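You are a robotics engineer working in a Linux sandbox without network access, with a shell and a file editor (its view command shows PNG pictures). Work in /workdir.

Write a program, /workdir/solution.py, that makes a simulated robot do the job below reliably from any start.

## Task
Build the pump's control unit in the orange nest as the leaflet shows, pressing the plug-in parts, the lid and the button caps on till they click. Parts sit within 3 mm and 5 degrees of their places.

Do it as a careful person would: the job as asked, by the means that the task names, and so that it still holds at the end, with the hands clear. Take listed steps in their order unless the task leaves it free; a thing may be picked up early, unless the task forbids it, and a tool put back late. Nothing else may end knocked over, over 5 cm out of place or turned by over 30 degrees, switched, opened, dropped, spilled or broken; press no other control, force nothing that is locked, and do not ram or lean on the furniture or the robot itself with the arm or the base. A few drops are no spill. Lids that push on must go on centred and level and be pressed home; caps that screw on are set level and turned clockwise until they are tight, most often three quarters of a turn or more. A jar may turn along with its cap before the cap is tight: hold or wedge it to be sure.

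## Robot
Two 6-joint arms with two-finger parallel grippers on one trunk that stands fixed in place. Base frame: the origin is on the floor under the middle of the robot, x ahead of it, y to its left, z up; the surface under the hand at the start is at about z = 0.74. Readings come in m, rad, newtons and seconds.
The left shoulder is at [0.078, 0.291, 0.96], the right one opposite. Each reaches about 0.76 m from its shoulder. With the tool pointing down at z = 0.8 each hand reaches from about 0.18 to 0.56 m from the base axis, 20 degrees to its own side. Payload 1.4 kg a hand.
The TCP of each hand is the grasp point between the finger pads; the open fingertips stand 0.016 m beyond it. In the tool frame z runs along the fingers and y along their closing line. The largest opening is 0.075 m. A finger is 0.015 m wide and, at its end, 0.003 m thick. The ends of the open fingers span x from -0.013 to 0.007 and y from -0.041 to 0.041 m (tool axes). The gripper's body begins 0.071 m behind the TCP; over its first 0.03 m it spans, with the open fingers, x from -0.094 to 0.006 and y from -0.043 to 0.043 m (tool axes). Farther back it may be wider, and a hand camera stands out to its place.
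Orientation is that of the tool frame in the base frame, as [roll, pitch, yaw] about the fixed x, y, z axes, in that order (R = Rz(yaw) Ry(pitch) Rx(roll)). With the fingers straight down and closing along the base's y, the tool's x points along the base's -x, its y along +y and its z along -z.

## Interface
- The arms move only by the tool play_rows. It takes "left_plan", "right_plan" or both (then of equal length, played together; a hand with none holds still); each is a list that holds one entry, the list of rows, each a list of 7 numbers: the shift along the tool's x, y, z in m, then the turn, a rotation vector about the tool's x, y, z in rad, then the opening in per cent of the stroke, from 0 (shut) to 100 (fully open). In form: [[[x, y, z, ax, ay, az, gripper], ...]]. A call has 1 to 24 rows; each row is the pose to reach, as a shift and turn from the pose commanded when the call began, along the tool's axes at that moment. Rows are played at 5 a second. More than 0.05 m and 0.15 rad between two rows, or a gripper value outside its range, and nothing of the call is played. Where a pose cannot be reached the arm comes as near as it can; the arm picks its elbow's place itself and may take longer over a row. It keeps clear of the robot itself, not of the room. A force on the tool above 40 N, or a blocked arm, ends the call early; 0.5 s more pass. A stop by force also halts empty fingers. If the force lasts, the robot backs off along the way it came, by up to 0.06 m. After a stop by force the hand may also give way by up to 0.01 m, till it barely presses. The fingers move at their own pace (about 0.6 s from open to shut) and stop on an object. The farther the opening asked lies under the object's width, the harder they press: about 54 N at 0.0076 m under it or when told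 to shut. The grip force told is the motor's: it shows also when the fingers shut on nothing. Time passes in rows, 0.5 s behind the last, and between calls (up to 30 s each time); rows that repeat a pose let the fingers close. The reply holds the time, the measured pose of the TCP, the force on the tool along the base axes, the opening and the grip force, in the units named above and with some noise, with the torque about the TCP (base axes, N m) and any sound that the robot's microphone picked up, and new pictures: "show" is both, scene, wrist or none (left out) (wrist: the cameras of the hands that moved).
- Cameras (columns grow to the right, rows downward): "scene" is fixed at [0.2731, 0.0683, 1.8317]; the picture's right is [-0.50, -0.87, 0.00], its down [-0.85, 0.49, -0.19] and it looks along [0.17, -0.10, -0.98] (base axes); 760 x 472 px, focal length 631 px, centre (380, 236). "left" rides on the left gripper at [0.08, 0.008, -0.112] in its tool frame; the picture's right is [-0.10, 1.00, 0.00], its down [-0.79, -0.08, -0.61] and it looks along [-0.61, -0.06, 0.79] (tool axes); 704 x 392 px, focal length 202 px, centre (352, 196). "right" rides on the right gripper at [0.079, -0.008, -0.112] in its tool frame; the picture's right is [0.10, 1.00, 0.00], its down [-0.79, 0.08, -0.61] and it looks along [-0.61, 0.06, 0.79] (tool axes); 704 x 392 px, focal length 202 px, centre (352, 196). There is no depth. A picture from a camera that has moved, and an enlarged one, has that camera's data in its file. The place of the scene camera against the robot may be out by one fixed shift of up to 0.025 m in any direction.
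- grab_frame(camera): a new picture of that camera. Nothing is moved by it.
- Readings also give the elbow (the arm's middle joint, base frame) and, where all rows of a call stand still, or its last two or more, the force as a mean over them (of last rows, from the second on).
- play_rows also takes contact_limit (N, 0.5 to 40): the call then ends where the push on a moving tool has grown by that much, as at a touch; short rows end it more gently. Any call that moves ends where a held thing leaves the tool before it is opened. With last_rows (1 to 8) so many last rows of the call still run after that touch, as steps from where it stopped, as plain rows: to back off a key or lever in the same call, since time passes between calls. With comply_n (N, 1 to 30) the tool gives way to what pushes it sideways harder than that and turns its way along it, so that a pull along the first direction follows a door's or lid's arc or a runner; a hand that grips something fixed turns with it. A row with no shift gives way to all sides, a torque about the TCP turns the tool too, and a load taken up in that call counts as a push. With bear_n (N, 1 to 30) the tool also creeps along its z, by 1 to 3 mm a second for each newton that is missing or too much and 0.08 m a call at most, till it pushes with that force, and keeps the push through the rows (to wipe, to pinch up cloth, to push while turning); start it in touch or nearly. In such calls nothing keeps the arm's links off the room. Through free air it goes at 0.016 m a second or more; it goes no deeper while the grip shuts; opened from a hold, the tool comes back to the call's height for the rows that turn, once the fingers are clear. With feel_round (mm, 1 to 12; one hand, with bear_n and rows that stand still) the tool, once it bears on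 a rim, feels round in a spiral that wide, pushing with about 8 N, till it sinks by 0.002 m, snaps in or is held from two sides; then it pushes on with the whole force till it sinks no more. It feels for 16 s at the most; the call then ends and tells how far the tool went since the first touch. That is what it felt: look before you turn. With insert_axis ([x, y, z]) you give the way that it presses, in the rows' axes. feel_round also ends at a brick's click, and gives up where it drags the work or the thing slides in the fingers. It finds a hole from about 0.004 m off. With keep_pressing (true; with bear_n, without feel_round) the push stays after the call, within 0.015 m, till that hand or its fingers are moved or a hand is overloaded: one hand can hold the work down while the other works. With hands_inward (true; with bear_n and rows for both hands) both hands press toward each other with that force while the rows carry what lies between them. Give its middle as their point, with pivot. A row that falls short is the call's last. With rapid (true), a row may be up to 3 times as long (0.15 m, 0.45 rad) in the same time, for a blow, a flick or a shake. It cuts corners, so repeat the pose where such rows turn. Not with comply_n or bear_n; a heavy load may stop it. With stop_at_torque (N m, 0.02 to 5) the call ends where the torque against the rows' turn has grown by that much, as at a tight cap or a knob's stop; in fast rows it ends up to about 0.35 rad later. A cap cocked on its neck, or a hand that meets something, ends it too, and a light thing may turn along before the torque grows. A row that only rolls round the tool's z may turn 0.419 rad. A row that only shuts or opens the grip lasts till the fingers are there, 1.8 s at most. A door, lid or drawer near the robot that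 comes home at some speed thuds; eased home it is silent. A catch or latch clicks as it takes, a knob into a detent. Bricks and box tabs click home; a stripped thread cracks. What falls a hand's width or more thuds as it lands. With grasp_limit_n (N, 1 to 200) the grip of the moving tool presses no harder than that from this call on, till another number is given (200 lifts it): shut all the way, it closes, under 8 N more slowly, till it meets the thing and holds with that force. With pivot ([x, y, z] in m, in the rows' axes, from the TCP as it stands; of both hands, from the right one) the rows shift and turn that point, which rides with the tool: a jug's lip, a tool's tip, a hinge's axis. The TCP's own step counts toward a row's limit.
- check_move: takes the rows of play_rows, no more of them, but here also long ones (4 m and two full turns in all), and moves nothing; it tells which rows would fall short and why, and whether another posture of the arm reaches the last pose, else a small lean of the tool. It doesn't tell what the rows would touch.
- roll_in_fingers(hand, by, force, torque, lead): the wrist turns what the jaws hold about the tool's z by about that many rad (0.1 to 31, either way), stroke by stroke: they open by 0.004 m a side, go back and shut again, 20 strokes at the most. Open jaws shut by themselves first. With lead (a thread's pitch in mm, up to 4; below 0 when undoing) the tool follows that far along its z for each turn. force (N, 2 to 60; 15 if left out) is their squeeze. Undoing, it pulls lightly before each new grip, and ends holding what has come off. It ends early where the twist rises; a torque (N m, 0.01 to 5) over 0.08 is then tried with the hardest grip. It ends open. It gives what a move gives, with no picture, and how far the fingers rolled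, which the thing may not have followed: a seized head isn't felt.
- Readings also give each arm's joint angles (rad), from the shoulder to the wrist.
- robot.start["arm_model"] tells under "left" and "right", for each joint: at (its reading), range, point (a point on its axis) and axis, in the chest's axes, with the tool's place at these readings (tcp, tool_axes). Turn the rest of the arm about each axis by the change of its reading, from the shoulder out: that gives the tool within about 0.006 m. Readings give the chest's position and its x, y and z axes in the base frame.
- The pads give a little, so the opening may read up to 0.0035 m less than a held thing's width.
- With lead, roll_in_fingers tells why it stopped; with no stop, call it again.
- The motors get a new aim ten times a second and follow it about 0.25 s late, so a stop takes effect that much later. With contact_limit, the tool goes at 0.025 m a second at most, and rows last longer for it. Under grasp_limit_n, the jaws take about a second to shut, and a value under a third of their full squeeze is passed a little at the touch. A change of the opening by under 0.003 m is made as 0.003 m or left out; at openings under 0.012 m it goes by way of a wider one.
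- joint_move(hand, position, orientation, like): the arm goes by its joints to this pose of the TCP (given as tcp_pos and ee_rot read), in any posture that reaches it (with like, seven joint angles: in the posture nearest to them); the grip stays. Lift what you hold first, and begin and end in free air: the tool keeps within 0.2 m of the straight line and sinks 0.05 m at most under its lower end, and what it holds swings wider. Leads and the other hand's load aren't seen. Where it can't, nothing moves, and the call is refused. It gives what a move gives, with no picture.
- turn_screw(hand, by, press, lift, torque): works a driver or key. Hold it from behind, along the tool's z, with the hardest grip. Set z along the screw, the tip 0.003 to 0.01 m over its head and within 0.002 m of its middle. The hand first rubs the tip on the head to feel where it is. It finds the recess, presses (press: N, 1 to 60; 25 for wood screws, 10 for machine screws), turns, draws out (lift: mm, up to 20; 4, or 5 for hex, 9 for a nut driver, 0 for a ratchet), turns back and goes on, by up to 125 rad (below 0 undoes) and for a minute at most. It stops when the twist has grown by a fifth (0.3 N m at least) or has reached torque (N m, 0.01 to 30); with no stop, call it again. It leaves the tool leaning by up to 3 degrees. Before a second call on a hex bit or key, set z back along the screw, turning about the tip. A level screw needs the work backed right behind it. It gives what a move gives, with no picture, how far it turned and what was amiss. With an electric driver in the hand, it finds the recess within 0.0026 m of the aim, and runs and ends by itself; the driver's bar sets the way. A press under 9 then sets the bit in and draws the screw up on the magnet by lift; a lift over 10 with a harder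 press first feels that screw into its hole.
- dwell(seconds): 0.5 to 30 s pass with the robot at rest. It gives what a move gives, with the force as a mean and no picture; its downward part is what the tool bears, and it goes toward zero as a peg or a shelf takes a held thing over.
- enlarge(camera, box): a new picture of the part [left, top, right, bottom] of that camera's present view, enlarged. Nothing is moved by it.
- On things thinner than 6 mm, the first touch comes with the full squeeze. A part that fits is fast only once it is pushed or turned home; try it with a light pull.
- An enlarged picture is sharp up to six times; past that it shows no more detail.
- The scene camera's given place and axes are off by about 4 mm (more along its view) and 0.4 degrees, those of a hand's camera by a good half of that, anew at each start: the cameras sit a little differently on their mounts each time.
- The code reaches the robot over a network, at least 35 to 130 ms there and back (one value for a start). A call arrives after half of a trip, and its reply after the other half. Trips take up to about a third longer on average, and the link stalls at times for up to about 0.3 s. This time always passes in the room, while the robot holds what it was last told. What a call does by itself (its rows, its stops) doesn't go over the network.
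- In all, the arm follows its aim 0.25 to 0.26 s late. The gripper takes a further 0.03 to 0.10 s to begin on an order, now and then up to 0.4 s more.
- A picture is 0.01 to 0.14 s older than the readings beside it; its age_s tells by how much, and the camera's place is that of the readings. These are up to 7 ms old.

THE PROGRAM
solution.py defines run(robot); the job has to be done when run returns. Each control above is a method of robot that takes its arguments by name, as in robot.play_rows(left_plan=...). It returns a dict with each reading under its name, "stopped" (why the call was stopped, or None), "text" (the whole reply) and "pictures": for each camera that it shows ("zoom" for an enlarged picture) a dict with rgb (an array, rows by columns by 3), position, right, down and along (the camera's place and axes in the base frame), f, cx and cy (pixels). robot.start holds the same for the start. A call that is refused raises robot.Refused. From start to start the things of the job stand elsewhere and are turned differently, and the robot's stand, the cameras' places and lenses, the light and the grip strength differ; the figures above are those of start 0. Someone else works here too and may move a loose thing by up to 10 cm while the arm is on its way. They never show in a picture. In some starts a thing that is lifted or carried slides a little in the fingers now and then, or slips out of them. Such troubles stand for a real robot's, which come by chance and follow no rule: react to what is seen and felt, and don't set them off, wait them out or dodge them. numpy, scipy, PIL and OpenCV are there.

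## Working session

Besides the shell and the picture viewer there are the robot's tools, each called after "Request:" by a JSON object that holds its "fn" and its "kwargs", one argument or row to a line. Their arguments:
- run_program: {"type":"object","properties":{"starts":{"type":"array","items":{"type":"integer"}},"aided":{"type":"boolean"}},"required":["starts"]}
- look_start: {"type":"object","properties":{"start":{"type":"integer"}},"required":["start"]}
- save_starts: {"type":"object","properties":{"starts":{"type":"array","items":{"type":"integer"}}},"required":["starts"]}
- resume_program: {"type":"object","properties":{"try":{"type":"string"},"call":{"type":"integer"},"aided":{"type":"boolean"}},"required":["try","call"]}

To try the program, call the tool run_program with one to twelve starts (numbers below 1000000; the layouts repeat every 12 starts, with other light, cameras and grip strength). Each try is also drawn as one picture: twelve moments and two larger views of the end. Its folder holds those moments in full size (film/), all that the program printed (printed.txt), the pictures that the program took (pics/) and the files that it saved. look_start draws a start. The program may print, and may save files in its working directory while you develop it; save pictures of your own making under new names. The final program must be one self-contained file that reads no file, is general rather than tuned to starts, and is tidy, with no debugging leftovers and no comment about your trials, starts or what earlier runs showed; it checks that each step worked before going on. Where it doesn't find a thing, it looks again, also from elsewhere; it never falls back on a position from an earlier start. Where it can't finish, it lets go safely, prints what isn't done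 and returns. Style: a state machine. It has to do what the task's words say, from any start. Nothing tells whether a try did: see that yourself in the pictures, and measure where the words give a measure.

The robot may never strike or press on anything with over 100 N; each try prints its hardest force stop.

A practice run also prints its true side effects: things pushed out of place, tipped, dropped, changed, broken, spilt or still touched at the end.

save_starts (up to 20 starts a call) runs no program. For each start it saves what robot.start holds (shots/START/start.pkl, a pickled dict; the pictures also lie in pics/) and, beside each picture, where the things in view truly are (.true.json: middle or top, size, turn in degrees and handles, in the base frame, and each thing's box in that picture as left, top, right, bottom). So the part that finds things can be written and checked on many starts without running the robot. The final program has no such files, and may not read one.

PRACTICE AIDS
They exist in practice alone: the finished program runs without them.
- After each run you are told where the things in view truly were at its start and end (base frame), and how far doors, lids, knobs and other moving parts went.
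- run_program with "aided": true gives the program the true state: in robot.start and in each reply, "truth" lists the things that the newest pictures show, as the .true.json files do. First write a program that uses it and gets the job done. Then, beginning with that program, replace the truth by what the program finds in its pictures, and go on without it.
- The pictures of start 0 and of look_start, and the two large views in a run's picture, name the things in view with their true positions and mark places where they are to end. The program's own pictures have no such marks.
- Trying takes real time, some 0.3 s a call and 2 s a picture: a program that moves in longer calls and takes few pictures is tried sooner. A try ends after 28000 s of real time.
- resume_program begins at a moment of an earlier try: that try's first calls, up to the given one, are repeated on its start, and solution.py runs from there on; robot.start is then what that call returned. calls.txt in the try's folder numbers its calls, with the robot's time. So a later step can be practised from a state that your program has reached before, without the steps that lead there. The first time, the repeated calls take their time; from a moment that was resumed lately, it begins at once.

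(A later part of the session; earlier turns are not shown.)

```bash
cd /workdir; cat src/7_job.py
```

```text
# ---------------------------------------------------------------- the job

PARKED = np.array([0.55, 0.0, 1.55, 1.35, 0, 0])
NEST_DEPTHS = (0, 0.014, -0.014, 0.028, -0.028, 0.042)
SURE = 0.45
SLANTS = np.array([rot('z', k * 30 * DEG) @ rot('y', 32 * DEG) @ -UP for k in range(12)])
NUDGES = np.array([(0, 0), (0, 0), (0, 0), (1, 0), (-1, 0), (0, 1), (0, -1), (1, 1), (-1, -1), (1, -1), (-1, 1)])


class GiveUp(Exception):
    """The job can't be finished."""


class Part:
    def __init__(self, name, kind, base, seat):
        self.name, self.kind, self.base, self.seat = name, kind, base, pose(None, np.array(seat) * MM)
        self.pose = None      # where it lies, once recognised
        self.leads = []       # where it may lie, likeliest first
        self.refuted = []     # where it was looked for in vain
        self.place = None     # its pose in the nest's frame, once built in
        self.clicked = False
        self.vetted = False   # whether it is known to be within reach at its turn
        self.tries = {}

    def count(self, what, limit):
        self.tries[what] = self.tries.get(what, 0) + 1
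        if self.tries[what] > limit:
            raise GiveUp(f'too many {what} for the {self.name}')
        return self.tries[what]


class Job:
    """The state machine: each state is a method that returns the next state."""

    def __init__(self, robot):
        self.robot = robot
        self.arms = [Arm(robot, hand) for hand in SIDE]
        self.parts = {step[0]: Part(*step) for step in LEAFLET}
        self.nest, self.sightings, self.stops = None, [], 0
        self.arm = self.part = self.step = self.in_hand = self.station = self.correction = None

    def run(self, state):
        while state:
            try:
                state = state()
            except Interrupted as reason:
                print('move interrupted:', reason)
                state = self.recover

    # -------- what is where

    def level(self):
        """The height above which the hands travel."""
        return BENCH + (0.088 if self.parts['lid'].place is not None else 0.068)

    def built(self, nest=None):
        nest = self.nest if nest is None else nest
        return [(NEST.solids, nest)] + [(part.kind.solids, nest @ part.place)
                                        for part in self.parts.values() if part.place is not None]

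    def loose(self):
        """The other parts that have been recognised on the bench."""
        return [(part.kind.solids, part.pose) for part in self.parts.values()
                if part is not self.part and part.place is None and part.pose is not None]

    def relief(self, *more):
        guessed = [([Drum('hidden', (0, 0), part.kind.radius / MM + 3, (0, part.kind.hi[2] / MM))],
                    pose(None, part.leads[0])) for part in self.parts.values()
                   if part is not self.part and part.place is None and part.pose is None and part.leads]
        return Relief(self.nest, self.built() + self.loose() + guessed + list(more))

    def seat(self, nest):
        base = self.parts.get(self.part.base)
        return nest @ (base.place if base else np.eye(4)) @ self.part.seat

    def around(self):
        return [self.arm.fingers()] + self.built() + self.loose()

    # -------- moving to look

    def park(self, arm):
        arm.travel(PARKED * (arm.side, 1, 1, 1, 1, 1), self.level() + 0.05)

    def use(self, arm):
        if self.arm not in (None, arm):
            self.park(self.arm)
        self.arm = arm

    def view(self, point, distance, sights=-UP, arms=None, liking=None):
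        """Brings a hand's camera to look at a point, as nearly along one of the lines of sight as it easily can."""
        options = []
        for arm, further in itertools.product(arms or self.arms, (0, 0.05, 0.12)):
            q, lines, cost = viewpoints(arm, point, distance + further, self.level(), self.nest)
            cost += 12 * (1 - lines @ np.atleast_2d(sights).T).min(1) + 15 * further + 0.5 * (self.arm is not arm)
            cost += liking(q) if liking else 0.15 * np.abs(q - arm.q).sum(1)
            if len(q):
                options.append((cost.min(), arm, q[cost.argmin()]))
        if not options:
            return False
        _, arm, q = min(options, key=lambda option: option[0])
        self.use(arm)
        arm.opening = WIDEST
        arm.travel(q, self.level())
        return True

    def valid(self, picture):
        """The pixels in which loose parts may show."""
        mask = 1 - picture.covered(self.around() if self.nest is not None else [self.arm.fingers()])
        mask[int(0.62 * len(mask)):] = 0
        return mask

    # -------- states: getting ready

    def prepare(self):
        for arm in self.arms:
            picture = arm.develop(self.robot.start['pictures'][arm.hand])
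            uv = picture.project(bench_grid(0.01)[15:60, 25:125])
            seen = picture.contains(uv) & (uv[..., 1] < 0.43 * picture.size[1])
            arm.gain = (BENCH_COLOUR / np.median(picture.sample(uv)[seen], axis=0)).astype(np.float32)
        for arm in sorted(self.arms, key=lambda arm: -arm.side * arm.q[0]):
            arm.jump(PARKED * (arm.side, 1, 1, 1, 1, 1))
        return self.calibrate

    def calibrate(self):
        """Finds each arm's joint offsets and camera mount from several views of the nest."""
        for arm in self.arms[::-1]:
            self.find_nest(arm)
            self.find_fingers(arm)
            self.adjust()
            used = [arm.q]
            while sum(sighting[0] is arm for sighting in self.sightings) < 7 and len(used) < 12:
                def novelty(q):
                    return -6 * np.linalg.norm((q[:, None] - used) * (1.5, 1.5, 1.5, 1, 1, 0.5), axis=2).min(1)

                self.view(self.nest[:3, 3], (0.25, 0.31)[len(used) % 2], arms=[arm], liking=novelty)
                used.append(arm.q)
                self.sight_nest(arm)
        return self.survey

    def find_nest(self, arm):
        aims = [(x, y, BENCH) for x in (0.52, 0.4, 0.62) for y in (0.05, -0.15, 0.25)]
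        for aim in ([] if self.nest is None else [self.nest[:3, 3]]) + aims:
            if self.view(np.array(aim), 0.36, arms=[arm]):
                picture = arm.frame()
                for _, point in spot(NEST, picture, bench_grid(2 * MM), 1 - picture.covered([arm.fingers()]))[:2]:
                    self.view(point, 0.33, arms=[arm])
                    picture = arm.zoom(point[None], NEST.radius + 0.04)
                    T, score = max((recognise(NEST, np.r_[point[:2], BENCH + dz], picture, [arm.fingers()], 0.06,
                                              (30, 30, 15, 5, 5, 20)) for dz in NEST_DEPTHS), key=lambda found: found[1])
                    if score > SURE + 0.1:
                        T = T @ NEST.turns[int(T[0, 1] < 0)]
                        self.sightings.append((arm, arm.q + arm.slack, inv(picture.T) @ T))
                        self.nest = T if self.nest is None else self.nest
                        return
        raise GiveUp('the nest was not found')

    def sight_nest(self, arm):
        picture = arm.zoom(apply(self.nest, NEST.corners), 0.015)
        for dz in NEST_DEPTHS:
            for T in search(alone(NEST), [shifted(self.nest, dz * UP)], picture, [arm.fingers()], 0.04):
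                T, share = fit(alone(NEST), T, picture, [arm.fingers()], (15, 15, 15, 3, 3, 3), 8 * MM)
                if share > SURE + 0.1:
                    self.sightings.append((arm, arm.q + arm.slack, inv(picture.T) @ T))
                    return self.adjust()

    def find_fingers(self, arm):
        fingers = [(gripper_solids(arm.width), np.eye(4))]
        picture = arm.zoom(apply(arm.tool(), [(0, y, z) for y in (-0.05, 0.05) for z in (0.016, -0.035)]), 0.005)
        T, share = fit(fingers, arm.tool(), picture, [], (3, 3, 3, 0.1, 0.1, 0.1), 8 * MM)
        if share > SURE:
            arm.mount = arm.seen_mount = inv(T) @ picture.T

    def adjust(self):
        """The arms' errors, the camera mounts and the nest's pose that best explain all sightings of the nest.

        However far the joints are off, each hand reads nearly true just over the bench ahead of its shoulder."""
        spread = np.repeat([2.5 * DEG, 15 * MM, 0.4 * MM, 0.2 * DEG], (6, 3, 3, 3))
        noise = np.tile(np.repeat([0.7 * MM, 0.2 * DEG], 3), len(self.sightings))
        flexed = [flexure(arm.side, q) for arm, q, _ in self.sightings]
        trusted = [pose(DOWN, (0.375, 0.3 * arm.side, 0.79)) for arm in self.arms]

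        def take(x):
            for arm, values in zip(self.arms, x[3:].reshape(2, -1) * spread):
                arm.offsets, arm.shift, arm.mount = values[:6], values[6:9], from_twist(values[9:]) @ arm.seen_mount
            self.nest = NEST.placed(NEST.rests[0], (x[0], x[1], BENCH), x[2])

        def errors(x):
            take(x)
            misfit = np.array([to_twist(inv(self.nest) @ arm.frames(q, flex)[6] @ arm.mount @ seen)
                               for (arm, q, seen), flex in zip(self.sightings, flexed)]).ravel() / noise
            off = [(arm.tool(joints_for(arm.side, T)) - T)[:3, 3] / MM + 0.7 * UP for arm, T in zip(self.arms, trusted)]
            return np.r_[misfit / (1 + (misfit / 3) ** 2) ** 0.25, np.ravel(off) / 1.2, x[3:]]

        first = np.r_[self.nest[:2, 3], math.atan2(self.nest[1, 0], self.nest[0, 0]), np.zeros(30)]
        take(least_squares(errors, first, x_scale=np.r_[0.01, 0.01, 0.03, np.ones(30)], max_nfev=12).x)

    # -------- states: finding parts

    def survey(self):
        """Looks over the whole bench; each round does so from other places."""
        rounds = self.part.count('surveys', 4) if self.part else 0
        aside = (0, 0.12, -0.12)[rounds % 3]
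        pictures = []
        aims = ((-0.29, 0.1), (-0.29, -0.17), (0, -0.2), (0.3, -0.17), (0.3, 0.1), (0, 0.12))
        for x, y in aims:
            if self.view(apply(self.nest, (x + aside, y, -0.008)), 0.38 - 0.02 * rounds,
                         liking=lambda q: 2 * np.abs(q[:, 0] + q[:, 5])):
                pictures.append((self.arm.frame(), self.arm.fingers()))
        if self.part:
            self.part.refuted = []
        self.take_stock(pictures, [part for part in self.parts.values() if part.place is None])
        return self.choose

    def take_stock(self, pictures, parts):
        """Updates these parts from wide pictures: the large ones are recognised, the small ones get leads."""
        grid = bench_grid(2 * MM)
        for part in parts:
            part.pose = None
        for part in sorted(parts, key=lambda part: -part.kind.radius):
            found = []
            known = self.built() + [(other.kind.solids, other.pose) for other in self.parts.values()
                                    if other.place is None and other.pose is not None]
            for picture, fingers in pictures:
                valid = 1 - picture.covered([fingers] + known)
                valid[int(0.62 * len(valid)):] = 0
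                found += [(strength, np.r_[point[:2], BENCH], picture, fingers)
                          for strength, point in spot(part.kind, picture, grid, valid)
                          if furniture(self.nest, point) == 0 and picture.grain(point) < 3 * MM]
            found.sort(key=lambda lead: -lead[0])
            part.leads = []
            for _, point, _, _ in found:
                if all(np.linalg.norm(point - other) > 0.02 for other in part.leads + part.refuted):
                    part.leads.append(point)
            del part.leads[4:]
            for _, point, picture, fingers in found[:3] if part.kind.large else []:
                T, score = recognise(part.kind, point, picture, [fingers] + known, 0.04)
                if score > SURE:
                    part.pose = rested(part.kind, T)
                    break
        first, second = (part for part in self.parts.values() if part.kind is WHITE_CAP)
        if first in parts and second in parts:
            second.leads = second.leads[1:] + second.leads[:1]

    def choose(self):
        """First all parts are found, then those are fetched that the work will put out of reach, then the next is built in."""
        left = [part for part in self.parts.values() if part.place is None]
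        if not left:
            return self.finish
        for self.part in left:
            if self.part.pose is None and (self.part is left[0] or self.part.leads and self.part.tries.get('looks', 0) < 4):
                return self.look
        for turn, self.part in enumerate(left):
            if self.part.pose is not None and not self.part.vetted:
                self.part.vetted = True
                if turn and not self.within_reach(left[:turn], left[turn + 1:]):
                    return self.fetch
        self.part = left[0]
        return self.plan

    def within_reach(self, earlier, later):
        """Whether the part can be gripped once the earlier ones are built in."""
        def final(part):
            return final(self.parts[part.base]) @ part.seat if part.base in self.parts else self.nest @ part.seat

        bodies = [(part.kind.solids, final(part)) for part in earlier]
        bodies += [(part.kind.solids, part.pose) for part in later if part.pose is not None]
        return grip_costs(self.part.kind, self.part.pose[None], self.arms, Relief(self.nest, self.built() + bodies))[0].min() < 8

    def look(self):
        """Follows the part's best lead with a close look, at a slant against the glare; if in doubt from other sides."""
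        part, kind = self.part, self.part.kind
        if not part.leads:
            return self.survey
        part.count('looks', 30)
        point, sights = part.leads.pop(0), SLANTS
        for _ in range(3):
            if not self.view(point, 0.3 if kind.large else 0.23, sights):
                break
            picture = self.arm.zoom(point[None], kind.radius + 0.025)
            T, score = recognise(kind, point, picture, self.around(), 0.025)
            if score > SURE:
                part.pose, part.refuted, part.vetted = rested(kind, T), [], False
                return self.choose if self.top_known(picture) else self.look_for_top
            if score < 0.25:
                break
            sights = sights[np.argsort(sights @ (point - picture.eye))[:-4]]
        part.refuted.append(point)
        elsewhere = part.leads
        self.take_stock([(self.arm.frame(), self.arm.fingers())], [part])
        part.leads = elsewhere[:1] + part.leads[:1] + elsewhere[1:]
        return self.choose

    def top_known(self, picture):
        """Turns the part's pose end for end if its marks say so; tells whether they say anything."""
        part, kind = self.part, self.part.kind
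        if not len(kind.marks):
            return True
        other = part.pose @ turned(np.eye(4), (0, math.pi, 0), kind.middle)
        evidence = marks_seen(kind, part.pose, picture, self.around()) - marks_seen(kind, other, picture, self.around())
        if evidence < 0:
< truncated lines 303-379 >
...turn self.choose
        goal = part.pose @ step.grip
        arm.opening = min(step.width + WIDER_TO_PICK, WIDEST)
        arm.go_straight(arm.joints(shifted(goal, 0.02 * UP)), 0.6)
        arm.settle(shifted(goal, 0.02 * UP), PAD, (2, 2, 4, 1.5, 1.5, 1.5), tries=3)
        arm.go_straight(arm.joints(goal), 0.2)
        arm.settle(goal, PAD, (1.5, 1.5, 1.2, 1.5, 1.5, 2))
        before = arm.tool()
        arm.grip(0)
        if not self.holding() or step.target is not None and not -4.5 * MM < arm.width - step.width < 2 * MM:
            arm.grip(step.width + WIDER_TO_PICK)
            arm.lift(self.level())
            return self.lost
        off = to_twist(inv(before) @ part.pose @ step.grip)
        self.in_hand = from_twist(off * (1, 0, 1, 0, 1, 0)) @ inv(step.grip)
        arm.load = apply(self.in_hand, part.kind.corners)
        arm.go_straight(arm.raised(arm.q, 0.02), 0.25)
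        return self.carry

    def holding(self):
        return self.arm.width > min(self.step.width - 4.5 * MM, 8 * MM)

    def held(self):
        return self.arm.tool() @ self.in_hand

    def see_held(self, picture, others, doubt=(2.5, 0.7, 2.5, 1, 3, 1)):
        """Measures how the part sits in the fingers; False if it isn't there."""
        kind, arm = self.part.kind, self.arm
        others = [arm.fingers()] + others
        axes = arm.tool()[:3, :3]
        T, share = fit_part(kind, self.held(), picture, others, doubt, 3 * MM, axes)
        if share < SURE + 0.15:
            guesses = [turned(self.held(), axes[:, 1] * angle * DEG, apply(arm.tool(), PAD)) for angle in range(-30, 31, 6)]
            others = [fit_part(kind, guess, picture, others, (6, 1, 6, 2, 10, 2), 3 * MM, axes)
                      for guess in search(alone(kind), guesses, picture, others, 0.012)[:3]]
            T, share = max([(T, share)] + [found for found in others if found[1] > share + 0.1], key=lambda found: found[1])
        if share < SURE - 0.2:
            return False
        self.in_hand = inv(arm.tool()) @ T
        arm.load = apply(self.in_hand, kind.corners)
        return True

    def carry(self):
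        """Takes the part to above where it is to go, and checks how it sits in the fingers."""
        part, step, arm = self.part, self.step, self.arm
        part.count('carries', 30)
        if step.target is None:
            return self.put_aside
        arm.travel(arm.joints(step.target @ inv(self.in_hand)), self.level())
        picture = arm.zoom(apply(self.held(), part.kind.corners), 0.012)
        if not self.holding():
            return self.recover
        self.see_held(picture, self.built() + self.loose())
        tool = step.target @ inv(self.in_hand)
        opening = step.width + (WIDER_TO_RELEASE if step.final else WIDER_TO_PICK)
        if np.isinf(effort(arm, tool[None], np.array([opening]), self.relief(), np.array([LEEWAY]))[0]):
            return self.replan
        self.station, self.correction = self.nest, np.zeros(3)
        return self.align if step.final else self.set_down

    def replan(self):
        """The part doesn't sit in the fingers as planned: finds a way on from the grip as it is."""
        part, step, relief = self.part, self.step, self.relief()
        step.grip = inv(self.in_hand)
        if part.count('changes of plan', 12) % 3:
            self.step = plan_step(part.kind, step.source, self.seat(self.nest), self.arms, relief, step)
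            if self.step:
                return self.carry
        self.step = step
        return self.put_aside

    def put_aside(self):
        """Sets the held part down on a free spot, the way up that it had when it was picked."""
        step, arm, kind = self.step, self.arm, self.part.kind
        spot = self.relief().free_spots(kind.radius, [(0.46, 0.4 * arm.side)])[0]
        q = arm.joints(step.source @ inv(self.in_hand))
        tool = turned(arm.tool(q), UP * (arm.joints(pose(DOWN, spot + 0.03 * UP))[0] - q[0]), shoulder(arm.side))
        tool = shifted(tool, (spot - apply(tool @ self.in_hand, kind.middle)) * (1, 1, 0))
        tool = shifted(tool, UP * (BENCH - apply(tool, np.r_[arm.load, hull(step.width)])[:, 2].min()))
        step.target = tool @ self.in_hand
        arm.travel(arm.joints(tool), self.level())
        self.set_down()
        self.part.leads, self.part.pose = [np.r_[apply(self.part.pose, kind.middle)[:2], BENCH]], None
        return self.look

    def set_down(self):
        part, step, arm = self.part, self.step, self.arm
        goal = step.target @ inv(self.in_hand)
        foot = apply(inv(goal), np.r_[apply(step.target, part.kind.middle)[:2], BENCH])
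        hover = arm.swung(goal, foot, 5 * MM)
        arm.go_straight(arm.joints(hover), 0.4)
        arm.settle(hover, foot, (6, 6, 2.5, 0.9, 0.9, 3))
        arm.lower(foot, 10 * MM)
        self.let_go(foot, WIDER_TO_PICK)
        part.pose = rested(part.kind, part.pose)
        return self.choose

    def let_go(self, foot, wider):
        arm = self.arm
        arm.press(foot, 0.5, 0.3)
        self.part.pose = self.held()
        arm.load, self.in_hand = np.zeros((0, 3)), None
        arm.grip(self.step.width + wider)
        arm.go_straight(arm.raised(arm.q, 0.025), 0.25)
        arm.lift(self.level())

    def recover(self):
        """After a stop, or with nothing in the fingers: backs off and takes up the work from where things are."""
        self.stops += 1
        if self.stops > 25:
            raise GiveUp('too many moves were stopped')
        arm, part = self.arm, self.part
        if self.in_hand is not None and self.holding():
            arm.lift(self.level())
            return self.carry
        if self.in_hand is not None:
            part.pose, part.clicked, self.in_hand, arm.load = self.held(), False, None, np.zeros((0, 3))
        if arm:
            arm.grip(arm.width + WIDER_TO_RELEASE)
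            arm.lift(self.level())
        if part is None:
            return self.calibrate
        return self.look if part.pose is None else self.check if self.on_seat() else self.lost

    # -------- states: building in

    def on_seat(self):
        return np.linalg.norm((self.part.pose - self.seat(self.nest))[:3, 3]) < 0.015

    def see_station(self, picture, held):
        """Measures the nest and the part's base, as they show from the present posture; False if they don't."""
        base = self.parts.get(self.part.base)
        carriers = [part for part in dict.fromkeys((self.parts['case'], base)) if part and part.place is not None]
        group = alone(NEST) + [(part.kind.solids, part.place) for part in carriers]
        others = [self.arm.fingers(), *held] + [(part.kind.solids, self.station @ part.place) for part in self.parts.values()
                                                if part.place is not None and part not in carriers]
        T, share = fit(group, self.station, picture, others, (3, 3, 2, 0.4, 0.4, 0.7), 3 * MM)
        for dz in (0, -5 * MM, 5 * MM):
            for guess in search(group, [shifted(self.nest, dz * UP)], picture, others, 0.012) if share < 0.55 else ():
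                other = fit(group, guess, picture, others, (5, 5, 3, 0.7, 0.7, 1), 3 * MM)
                T, share = other if other[1] > share + 0.03 else (T, share)
        if share < 0.3:
            return False
        self.station = T
        if base:
            others += [(solids, T @ place) for solids, place in group[:-1]]
            seen, share = fit(alone(base.kind), T @ base.place, picture, others, (0.7, 0.7, 0.1, 0.05, 0.05, 0.5), 1.5 * MM)
            if share > 0.35:
                base.place = base.place @ from_twist(to_twist(inv(T @ base.place) @ seen) * (1, 1, 0, 0, 0, 1))
        return True

    def measure_fit(self):
        """Measures the held part and its seat in one picture; returns the pose that the part is to end in."""
        kind, arm = self.part.kind, self.arm
        points = np.r_[apply(self.held(), kind.corners), apply(self.seat(self.station), kind.corners)]
        picture = arm.zoom(points, 0.025)
        if not self.holding():
            raise Interrupted('the fingers are empty')
        if not self.see_station(picture, [(kind.solids, self.held())]):
            self.see_station(arm.zoom(apply(self.nest, NEST.corners), 0.01), [(kind.solids, self.held())])
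        self.see_held(picture, self.built(self.station), (1, 0.5, 1, 0.5, 1.5, 0.5))
        return kind.nearest_alike(self.seat(self.station), self.held())

    def align(self):
        """Brings the part to where a turn of the shoulder will lower it into its seat; a little aside after misses."""
        part, kind, arm = self.part, self.part.kind, self.arm
        attempt = part.count('attempts', 2 * len(NUDGES)) - 1
        aside = self.correction + np.r_[NUDGES[attempt % len(NUDGES)], 0] * kind.play * MM
        near = 0.4 * kind.play
        tolerance = (near, near, 2.5, 1, 1, 10 if kind.round else near / (max(kind.radius / MM, 20) * DEG))
        for shot in range(6):
            self.step.target = self.measure_fit()
            mouth, foot = shifted(self.step.target, aside + (kind.entry - MM) * UP), self.in_hand[:3, 3]
            height = (self.held() - mouth)[2, 3]
            off = to_twist(inv(mouth) @ arm.swung(arm.tool(), foot, -height) @ self.in_hand)
            print(f'   off {np.round(off[:3] / MM, 2)} {np.round(off[3:] / DEG, 2)} gap {height / MM - 1:.1f}')
            miss = max(np.hypot(*off[:2]), abs(off[5]) * kind.radius) / (kind.play * MM)
            if shot == 5 or shot and miss < 0.4 + 0.1 * shot and np.hypot(*off[3:5]) < 2 * DEG:
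                return self.insert
            goal = mouth @ inv(self.in_hand)
            hover = arm.swung(goal, foot, 6 * MM)
            path = unit(apply(hover, foot) - apply(goal, foot))
            across = unit(np.cross(path, (1, 0, 0)))
            if shot == 0:
                arm.go_straight(arm.joints(hover), 0.3)
            arm.settle(hover, foot, tolerance, np.c_[across, np.cross(path, across), path], 14)

    def insert(self):
        """Lowers the part, bears on it lightly and looks whether it has gone in."""
        part, kind, arm = self.part, self.part.kind, self.arm
        arm.heard, foot = '', self.in_hand[:3, 3]
        arm.lower(foot, (self.held() - self.step.target)[2, 3] - kind.entry + 12 * MM)
        self.report('lowered', self.step.target)
        arm.press(foot, 5)
        self.report('5 N', self.step.target)
        off = to_twist(inv(self.measure_fit()) @ self.held())
        print(f'   seen {np.round(off[:3] / MM, 2)} {np.round(off[3:] / DEG, 2)}')
        if 'snap' in arm.heard or off[2] < (kind.entry - 2.5 * MM if kind.clicks else 3 * MM):
            return self.press
        arm.press(foot, 0.5, 0.3)
        arm.go_straight(arm.raised(arm.q, 0.012), 0.2)
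        return self.align

    def report(self, what, target):
        off = to_twist(inv(target) @ self.held())
        print('  ', what, np.round(off[:3] / MM, 2), np.round(off[3:] / DEG, 2), 'snap' in self.arm.heard)

    def bear_down(self, point, forces):
        """Presses harder and harder till the part clicks."""
        for force in forces:
            if 'snap' not in self.arm.heard:
                with contextlib.suppress(Interrupted):
                    self.arm.press(point, force)
                print('   pressed', force, 'snap' in self.arm.heard)

    def press(self):
        foot = self.in_hand[:3, 3]
        self.bear_down(foot, (10, 15, 20, 25) if self.part.kind.clicks else ())
        self.let_go(foot, WIDER_TO_RELEASE)
        self.part.clicked = 'snap' in self.arm.heard
        return self.check

    def check(self):
        """Looks whether the part is home; if not it is pushed again, or taken up again."""
        part, kind, arm = self.part, self.part.kind, self.arm
        part.count('checks', 10)
        arm.grip(WIDEST)
        picture = arm.zoom(apply(part.pose, kind.corners), 0.03)
        self.see_station(picture, [(kind.solids, part.pose)])
        seat = kind.nearest_alike(self.seat(self.station), part.pose)
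        others = [arm.fingers()] + self.built(self.station)
        doubt = np.r_[0.3 * kind.play, 0.3 * kind.play, 2, 1, 1, 1]
        T, share = max((fit(alone(kind), shifted(seat, dz * UP), picture, others, doubt, 2 * MM)
                        for dz in np.linspace(0, kind.entry, 4)), key=lambda found: found[1])
        off = to_twist(inv(seat) @ T)
        print(f'{part.name}: check', np.round(off[:3] / MM, 2), np.round(off[3:] / DEG, 2), round(share, 2), part.clicked)
        seen = share > 0.33 and np.hypot(*off[:2]) < 2.5 * MM and np.linalg.norm(off[3:]) < 4 * DEG
        pushed = not kind.clicks or part.clicked or part.tries.get('pushes', 0) >= 2
        if (seen and off[2] < 2 * MM and pushed) or (part.clicked and not seen):
            part.place = inv(self.station) @ seat @ from_twist(off * (1, 1, 0, 0, 0, 1) * (seen and kind.large))
            return self.choose
        part.pose = self.nest @ inv(self.station) @ T
        if not seen:
            return self.lost
        return self.push_home if kind.clicks and off[2] < kind.entry - MM else self.plan

    def push_home(self):
        """Presses on the part's top with the shut fingertips."""
        part, kind = self.part, self.part.kind
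        part.count('pushes', 4)
        crown = apply(inv(self.seat(self.nest)) @ part.pose, (0, 0, kind.crown))
        push = plan_push(apply(self.seat(self.nest), crown), self.arms, self.relief())
        if push is None:
            raise GiveUp(f'no way to press on the {part.name}')
        arm, tip, tool = push
        self.use(arm)
        arm.opening = 0
        arm.travel(arm.joints(tool), self.level() + 0.01)
        for _ in range(2):
            self.see_station(arm.zoom(apply(part.pose, kind.corners), 0.04), [(kind.solids, part.pose)])
            hover = arm.swung(shifted(tool, apply(self.seat(self.station), crown) - apply(tool, tip)), tip, 6 * MM)
            arm.go_straight(arm.joints(hover), 0.3)
            arm.settle(hover, tip, (1, 1, 2, 2, 2, 5))
        arm.heard = ''
        arm.lower(tip, 12 * MM)
        self.bear_down(tip, (12, 20, 27, 33))
        arm.press(tip, 0.5, 0.3)
        part.clicked |= 'snap' in arm.heard
        arm.go_straight(arm.raised(arm.q, 0.02), 0.25)
        arm.lift(self.level())
        return self.check

    def finish(self):
        self.park(self.arm)
        print('the control unit is built')

    def give_up(self, reason):
        """Lets go safely and tells what is left."""
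        with contextlib.suppress(Interrupted, self.robot.Refused):
            if self.in_hand is not None and self.holding():
                self.put_aside()
            if self.arm:
                self.park(self.arm)
        print(f'not done ({reason}):', ', '.join(name for name, part in self.parts.items() if part.place is None))


def run(robot):
    job = Job(robot)
    try:
        job.run(job.prepare)
    except (GiveUp, robot.Refused) as reason:
        job.give_up(reason)
```

```bash
cd /workdir; sed -n 300,382p src/7_job.py; cat src/6_plan.py
```

```text
        other = part.pose @ turned(np.eye(4), (0, math.pi, 0), kind.middle)
        evidence = marks_seen(kind, part.pose, picture, self.around()) - marks_seen(kind, other, picture, self.around())
        if evidence < 0:
            part.pose = other
        return abs(evidence) > 0.6

    def look_for_top(self):
        part, kind = self.part, self.part.kind
        middle = apply(part.pose, kind.middle)
        end = part.pose[:3, 2] * np.sign(part.pose[:3, 2] @ (middle - shoulder(self.arm.side)))
        for way in (1, -1):
            if self.view(middle, 0.21, unit(0.8 * way * end * (1, 1, 0) - UP)):
                picture = self.find_again()
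                if picture is None:
                    return self.lost
                if self.top_known(picture):
                    break
        return self.choose

    def find_again(self):
        """Refines the pose of the part where it was last seen; returns the picture, or None if it isn't there."""
        part, kind = self.part, self.part.kind
        picture = self.arm.zoom(apply(part.pose, kind.corners), 0.012)
        guesses = [turned(part.pose, UP * angle * DEG, apply(part.pose, kind.middle)) for angle in (0, -6, 6, -14, 14)]
        best = (0, None)
        for T in [part.pose] + search(alone(kind), guesses, picture, self.around(), 0.012)[:2]:
            T, share = fit_part(kind, T, picture, self.around(), (6, 6, 0.8, 0.5, 0.5, 10), 3 * MM)
            score = share * ramp(colour_match(kind, T, picture, self.around()), 0.1, 0.35)
            best = max(best, (score, T), key=lambda found: found[0])
        if best[0] < SURE - 0.03 * min(part.tries.get('plans', 0), 4):
            return None
        part.pose = best[1]
        return picture

    def lost(self):
        """The part isn't where it should be: look for it round about."""
        part = self.part
        point = np.r_[apply(part.pose, part.kind.middle)[:2], BENCH]
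        self.arm.load, self.in_hand, part.pose, part.refuted = np.zeros((0, 3)), None, None, []
        part.leads = [point]
        if self.view(point, 0.36):
            self.take_stock([(self.arm.frame(), self.arm.fingers())], [part])
            part.leads.sort(key=lambda lead: np.linalg.norm(lead - point) > 0.13)
        return self.choose

    # -------- states: fetching

    def plan(self):
        part = self.part
        part.count('plans', 16)
        self.step = plan_step(part.kind, rested(part.kind, part.pose), self.seat(self.nest), self.arms, self.relief())
        if self.step is None:
            return self.fetch
        part.pose = self.step.source
        return self.pick

    def fetch(self):
        """Plans to bring the part nearer in any grip, or first a neighbour that is in the way."""
        part, here = self.part, self.part.pose[:3, 3]
        part.count('fetches', 6)
        others = sorted((other for other in self.parts.values() if other.place is None and other.pose is not None),
                        key=lambda other: np.linalg.norm(other.pose[:3, 3] - here) - other.kind.radius * (other is not part) + (other is not part))
        for self.part in others[:5]:
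            self.step = plan_pinch(part.kind, part.pose, self.arms, self.relief((part.kind.solids, part.pose)))
            if self.step:
                part.vetted = self.part is part
                return self.pick if self.part is part else self.fetch
        return self.choose

    def pick(self):
        part, step, arm = self.part, self.step, self.step.arm
        self.use(arm)
        arm.opening = WIDEST
        arm.travel(arm.joints(step.source @ step.grip), self.level())
        if self.find_again() is None:
            return self.lost
        change = to_twist(inv(step.source) @ part.pose)
        if np.linalg.norm(change[:3]) > 6 * MM or np.linalg.norm(change[3:]) > 8 * DEG:
            part.vetted = False
            return self.choose
        goal = part.pose @ step.grip
        arm.opening = min(step.width + WIDER_TO_PICK, WIDEST)
        arm.go_straight(arm.joints(shifted(goal, 0.02 * UP)), 0.6)


# ---------------------------------------------------------------- planning

PAD = np.array([-0.002, 0, 0.009])
WIDER_TO_PICK, WIDER_TO_RELEASE = 0.015, 0.009
REGRIP_COST = 2.5
LEEWAY = 1.3 * MM
REGRIP_SPOTS = ((0.37, 0.3), (0.34, 0), (0.37, -0.3))


def furniture(nest, points):
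    """Heights over the bench to keep above: the leaflet and cartons behind the nest, and the bench's edges."""
    x, y, _ = np.moveaxis(apply(inv(nest), points), -1, 0)
    leaflet = np.clip(2.2 * (y - 0.185), 0, 0.3) * (np.abs(x) < 0.24)
    return np.maximum(leaflet, np.maximum(0.16 * (y > 0.26), 0.02 * ((points[..., 0] < 0.19) | (np.abs(x) > 0.67))))


def bench_grid(cell):
    x, y = np.meshgrid(np.arange(0.1, 0.9, cell), np.arange(-0.75, 0.75, cell), indexing='ij')
    return np.stack([x, y, np.full(x.shape, BENCH)], -1)


class Relief:
    """The height of everything on the bench, in cells of a millimetre."""

    GRID = bench_grid(MM)

    def __init__(self, nest, bodies):
        self.exact = (BENCH + furniture(nest, self.GRID)).astype(np.float32)
        for solids, T in bodies:
            corners = apply(T, corners_of(solids))
            (i0, j0), (i1, j1) = self.cell(corners.min(0)), self.cell(corners.max(0))
            cells = self.GRID[i0:i1 + 1, j0:j1 + 1]
            eye = T[:3, 3] + 100 * UP
            rays = unit(cells.reshape(-1, 3) - eye)
            heights = (eye[2] + rays[:, 2] * cast([(solids, T)], eye, rays)[0]).reshape(cells.shape[:2])
            self.exact[i0:i1 + 1, j0:j1 + 1] = np.maximum(self.exact[i0:i1 + 1, j0:j1 + 1], heights)
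        self.grown = np.array([cv2.dilate(self.exact, cv2.getStructuringElement(cv2.MORPH_ELLIPSE, (n, n)))
                               for n in (5, 15)])

    def cell(self, points):
        index = np.rint((points[..., :2] - self.GRID[0, 0, :2]) / MM).astype(int)
        return np.clip(index, 0, np.array(self.exact.shape) - 1)

    def clearance(self, tools, openings):
        """The least spare room under the fingertips, and under the rest of the gripper."""
        far = HULL_MARGINS > 3.5 * MM
        tips, rest = np.empty((2, len(tools)))
        for first in range(0, len(tools), 2000):
            some = slice(first, first + 2000)
            T = tools[some]
            points = HULL @ T[:, :3, :3].transpose(0, 2, 1) + T[:, None, :3, 3]
            points += HULL_SIDES[:, None] * (T[:, :3, 1] * openings[some, None] / 2)[:, None]
            index = self.cell(points)
            spare = points[..., 2] - HULL_MARGINS - self.grown[far.astype(int), index[..., 0], index[..., 1]]
            tips[some], rest[some] = spare[:, ~far].min(1), spare[:, far].min(1)
        return tips, rest

    def free_spots(self, radius, wishes):
        """A clear spot on the bench near each wished one."""
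        free = cv2.distanceTransform((self.exact < BENCH + MM).astype(np.uint8), cv2.DIST_L2, 5)[::10, ::10] * MM
        cells, spots = self.GRID[::10, ::10], []
        for wish in wishes:
            merit = np.minimum(free - radius, 0.09) - 0.3 * np.linalg.norm(cells[..., :2] - wish, axis=-1)
            reach = np.hypot(cells[..., 0] - shoulder(1)[0], np.abs(cells[..., 1]) - shoulder(1)[1])
            merit -= 2 * (free < radius + 0.015) + (np.abs(reach - 0.36) > 0.14)
            spots.append(cells[np.unravel_index(merit.argmax(), merit.shape)])
        return spots


@functools.cache
def grips_for(kind):
    """Ways to hold a part: tool poses in its frame, widths and costs.

    For each direction of the fingers it keeps the firmest pinches that stay clear of two
    floors at once, a floor being the bench in one of the part's rests or one of its levels."""
    pad = np.array([(x, 0, z) for z in np.arange(0, 15.7, 1.5) for x in np.arange(4.75, -7 - 0.85 * (15.7 - z), -1.5)]) * MM
    floors = [(rest @ pose(rot('z', half)))[2] for rest in kind.rests for half in (0, math.pi)]
    floors = np.array(floors + [(0, 0, 1, -level) for level in kind.levels])
    pairs = np.array(list(itertools.combinations_with_replacement(range(len(floors)), 2)))
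    tools, widths, costs = [], [], []
    for axis, middle, size in kind.holds:
        middle, size = np.array(middle) * MM, np.array(size) * MM
        closing, a, b = np.roll(np.eye(3), -axis, axis=0)
        along_a, along_b = (np.linspace(-1, 1, 15) * (size @ e / 2 + 2 * MM) for e in (a, b))
        offsets = (along_a[:, None, None] * a + along_b[:, None] * b).reshape(-1, 3)
        for angle, flip in itertools.product(np.arange(0, 360, 5) * DEG, (1, -1)):
            z = math.cos(angle) * a + math.sin(angle) * b
            R = np.c_[np.cross(flip * closing, z), flip * closing, z]
            touch = offsets[:, None] + (pad - PAD) @ R.T
            inside = (np.abs(touch) <= size / 2).all(2)
            count = np.maximum(inside.sum(1), 1)
            off_centre = np.linalg.norm((touch * inside[..., None]).sum(1), axis=1) / count
            cost = np.where(count >= (15 if kind.round else 22), 35 / count + off_centre / 0.015, np.inf)
            tcp = middle + offsets - R @ PAD
            lowest = (hull(size[axis] + WIDER_TO_PICK) @ R.T @ floors[:, :3].T - HULL_MARGINS[:, None]).min(0)
            clear = (tcp @ floors[:, :3].T + floors[:, 3] + lowest > 0.2 * MM).T
            table = np.where(clear[pairs[:, 0]] & clear[pairs[:, 1]], cost, np.inf)
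            for k in set(table.argmin(1)[np.isfinite(table.min(1))]):
                points = np.array([hull(size[axis] + wider) for wider in (WIDER_TO_PICK, WIDER_TO_RELEASE)]) @ R.T + tcp[k]
                if all((solid.distance(points) > np.minimum(HULL_MARGINS, 4 * MM)).all() for solid in kind.solids):
                    tools.append(pose(R, tcp[k]))
                    widths.append(size[axis])
                    costs.append(cost[k])
    return np.array(tools), np.array(widths), np.array(costs)


def effort(arm, tools, openings, relief, leeway):
    """How awkward tool poses are for an arm: infinite where it can't reach them or would touch something."""
    cost = strain(arm.rough_joints(tools))
    some = np.flatnonzero(np.isfinite(cost))
    tips, rest = relief.clearance(tools[some], openings[some])
    cost[some] += np.where(np.minimum(tips, rest) + leeway[some] >= 0, 1.5 * ramp(rest, 0.012, 0) ** 2, np.inf)
    cost[some] += 1.5 * (room(arm.rough_joints(shifted(tools[some], 0.03 * UP))).min(1) < 0.04)
    return cost + 0.5 * (np.arccos(np.clip(-tools[:, 2, 2], -1, 1)) / (45 * DEG)) ** 2


class Step:
    """One carry: the arm and grip, the part's pose at each end, and whether it ends at the seat."""

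    def __init__(self, arm, grip, width, source, target, final):
        self.arm, self.grip, self.width = arm, grip, width
        self.source, self.target, self.final = source, target, final


def grip_costs(kind, poses, arms, relief, holding=None, inserting=False):
    """For poses of a part that rest alike: the costs by pose, arm and grip, and which of its turns gives them."""
    grips, widths, _ = grips_with(kind, holding)
    up = (poses[0] @ kind.turns[:, None] @ grips)[..., 2, :]
    low = up[..., 3] + (up[..., :3] @ HULL[::7].T).min(-1)
    turn, grip = np.nonzero((np.abs(up[..., 1]) < 0.2) & (up[..., 2] < -0.4) & (low > BENCH))
    tools = (poses[:, None] @ kind.turns[turn] @ grips[grip]).reshape(-1, 4, 4)
    openings = np.tile(np.minimum(widths[grip] + (WIDER_TO_RELEASE if inserting else WIDER_TO_PICK), WIDEST), len(poses))
    leeway = np.tile(LEEWAY * (grip == len(grips_for(kind)[0])), len(poses))
    tilt, sight = np.arccos(np.clip(-tools[:, 2, :3] @ np.array([UP, unit(PAD - CAMERA)]).T, -1, 1)).T
    extra = inserting * (7 * (tilt / (45 * DEG)) ** 2 + 1.5 * (sight / (70 * DEG)) ** 2)
    costs = np.full((len(poses), len(arms), len(kind.turns), len(grips)), np.inf, np.float32)
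    for k, arm in enumerate(arms):
        costs[:, k, turn, grip] = (effort(arm, tools, openings, relief, leeway) + extra).reshape(len(poses), -1)
    return costs.min(2), costs.argmin(2)


def grips_with(kind, holding):
    """The grips for a part, and last the one that holds it now, if any."""
    if holding is None:
        return grips_for(kind)
    return [np.concatenate([known, [made]]) for known, made in zip(grips_for(kind), (holding.grip, holding.width, 0.5))]


def plan_step(kind, source, seat, arms, relief, holding=None):
    """The first carry of the cheapest series that brings a part to its seat, or None.

    holding is a Step whose grip is made already."""
    grips, widths, firmness = grips_with(kind, holding)
    start, start_turn = grip_costs(kind, source[None], arms, relief, holding)
    if holding:
        start[:], start_turn[:] = np.inf, 0
        start[0, arms.index(holding.arm), -1] = 0
    targets, (ends, turns) = seat[None], grip_costs(kind, seat[None], arms, relief, holding, True)
    onward = np.zeros(1)
    if not (start + ends + firmness).min() < (ends + firmness).min() + REGRIP_COST + 1:
        spots = relief.free_spots(kind.radius, REGRIP_SPOTS)
        for rest in kind.rests:
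            poses = np.array([kind.placed(rest, spot, yaw) for spot in spots for yaw in kind.headings(rest, 20 * DEG)])
            costs, best = grip_costs(kind, poses, arms, relief, holding)
            targets, ends, turns = np.r_[targets, poses], np.r_[ends, costs], np.r_[turns, best]
        onward = np.r_[0, np.full(len(targets) - 1, np.inf)]
        for _ in range(5):
            carried = (ends + onward[:, None, None]).min(0) + firmness
            if holding:
                carried[:, -1] = np.inf
            onward[1:] = REGRIP_COST + (ends[1:] + carried).min((1, 2))
    total = start + firmness + ends + onward[:, None, None]
    target, arm, grip = np.unravel_index(total.argmin(), total.shape)
    if np.isinf(total[target, arm, grip]):
        return None
    return Step(arms[arm], grips[grip], widths[grip], source @ kind.turns[start_turn[0, arm, grip]],
                targets[target] @ kind.turns[turns[target, arm, grip]], target == 0)


def leaning_tools(step):
    """Tool orientations with a level closing line, and the lowest point of the fingertips in each."""
    leans, yaws = np.array(list(itertools.product(range(-10, 57, step), range(0, 360, step)))).T
    R = Rotation.from_euler('yz', np.c_[-leans, yaws], degrees=True).as_matrix() @ DOWN
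    return R, np.outer(np.clip(leans, -6, 5), (MM, 0, 0)) + (0, 0, 15.7 * MM)


def poses_of(R, points):
    T = np.tile(np.eye(4), (len(R), 1, 1))
    T[:, :3, :3], T[:, :3, 3] = R, points
    return T


def plan_pinch(kind, source, arms, relief):
    """A Step without a target that just takes hold of a part, even askew, or None. The relief includes the part."""
    R, tips = leaning_tools(3)
    best = (np.inf, None)
    for (_, middle, size), arm, rise in itertools.product(kind.holds, arms, (-4, -1, 2)):
        middle, sides = apply(source, np.array(middle) * MM), source[:3, :3] * size * MM
        widths = np.abs(R[:, :, 1] @ sides).sum(1)
        tools = poses_of(R, middle + rise * MM * UP - R[:, :, 2] * (1, 1, 0) * 0.009 - UP * (R[:, 2] * tips).sum(1)[:, None])
        costs = effort(arm, tools, widths + WIDER_TO_PICK, relief, 0 * widths) + 0.3 * rise
        costs += 4 * np.abs(R[:, :, 1] @ source[:3, :3]).sum(1) + np.where(widths + WIDER_TO_PICK > WIDEST, np.inf, 0)
        k = costs.argmin()
        if costs[k] < best[0]:
            best = costs[k], Step(arm, inv(source) @ tools[k], widths[k], source, None, False)
    return best[1]


def plan_push(point, arms, relief):
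    """The arm, its shut fingers' lowest point and the tool's pose for pressing on a point, or None."""
    R, tips = leaning_tools(5)
    tools, zeros = poses_of(R, point - (R @ tips[..., None])[..., 0]), np.zeros(len(R))
    costs = np.array([effort(arm, tools, zeros, relief, zeros) + 12 * (1 + R[:, 2, 2]) for arm in arms])
    arm, best = np.unravel_index(costs.argmin(), costs.shape)
    return (arms[arm], tips[best], tools[best]) if np.isfinite(costs.min()) else None


def rested(kind, T):
    """The pose put exactly on the bench, if it is nearly so."""
    ups = np.array([(rest @ turn)[2, :3] for rest in kind.rests for turn in kind.turns])
    up = T[:3, :3] @ ups[np.argmax(ups @ T[2, :3])]
    level = turned(T, np.cross(up, UP), apply(T, kind.middle))
    height = apply(level, kind.corners)[:, 2].min() - BENCH
    return shifted(level, -height * UP) if up[2] > math.cos(10 * DEG) and height < 6 * MM else T


def viewpoints(arm, point, distance, level, nest):
    """Postures from which the camera sees a point ahead of the fingers: joints, lines of sight and costs."""
    angles = np.array(list(itertools.product(range(-105, 106, 15), range(-40, 41, 10), range(-60, 21, 8))))
    toward = point - shoulder(arm.side)
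    R = rot('z', math.atan2(toward[1], toward[0])) @ Rotation.from_euler('zxy', angles, degrees=True).as_matrix() @ DOWN
    sight = R @ rot('y', -15 * DEG)[:, 2]
    tools = poses_of(R, point - distance * sight - R @ CAMERA)
    q = arm.rough_joints(tools)
    points = hull(WIDEST)[::5] @ R.transpose(0, 2, 1) + tools[:, None, :3, 3]
    floor = level if nest is None else np.maximum(level, BENCH + 0.04 + furniture(nest, points + (0.02, 0, 0)))
    good = np.isfinite(strain(q)) & (q[:, 2] > 38 * DEG) & (sight[:, 2] < -0.55)
    good &= (points[..., 2] > floor).all(1) & (points[..., 0] > 0.17).all(1)
    return q[good], sight[good], strain(q[good])
```

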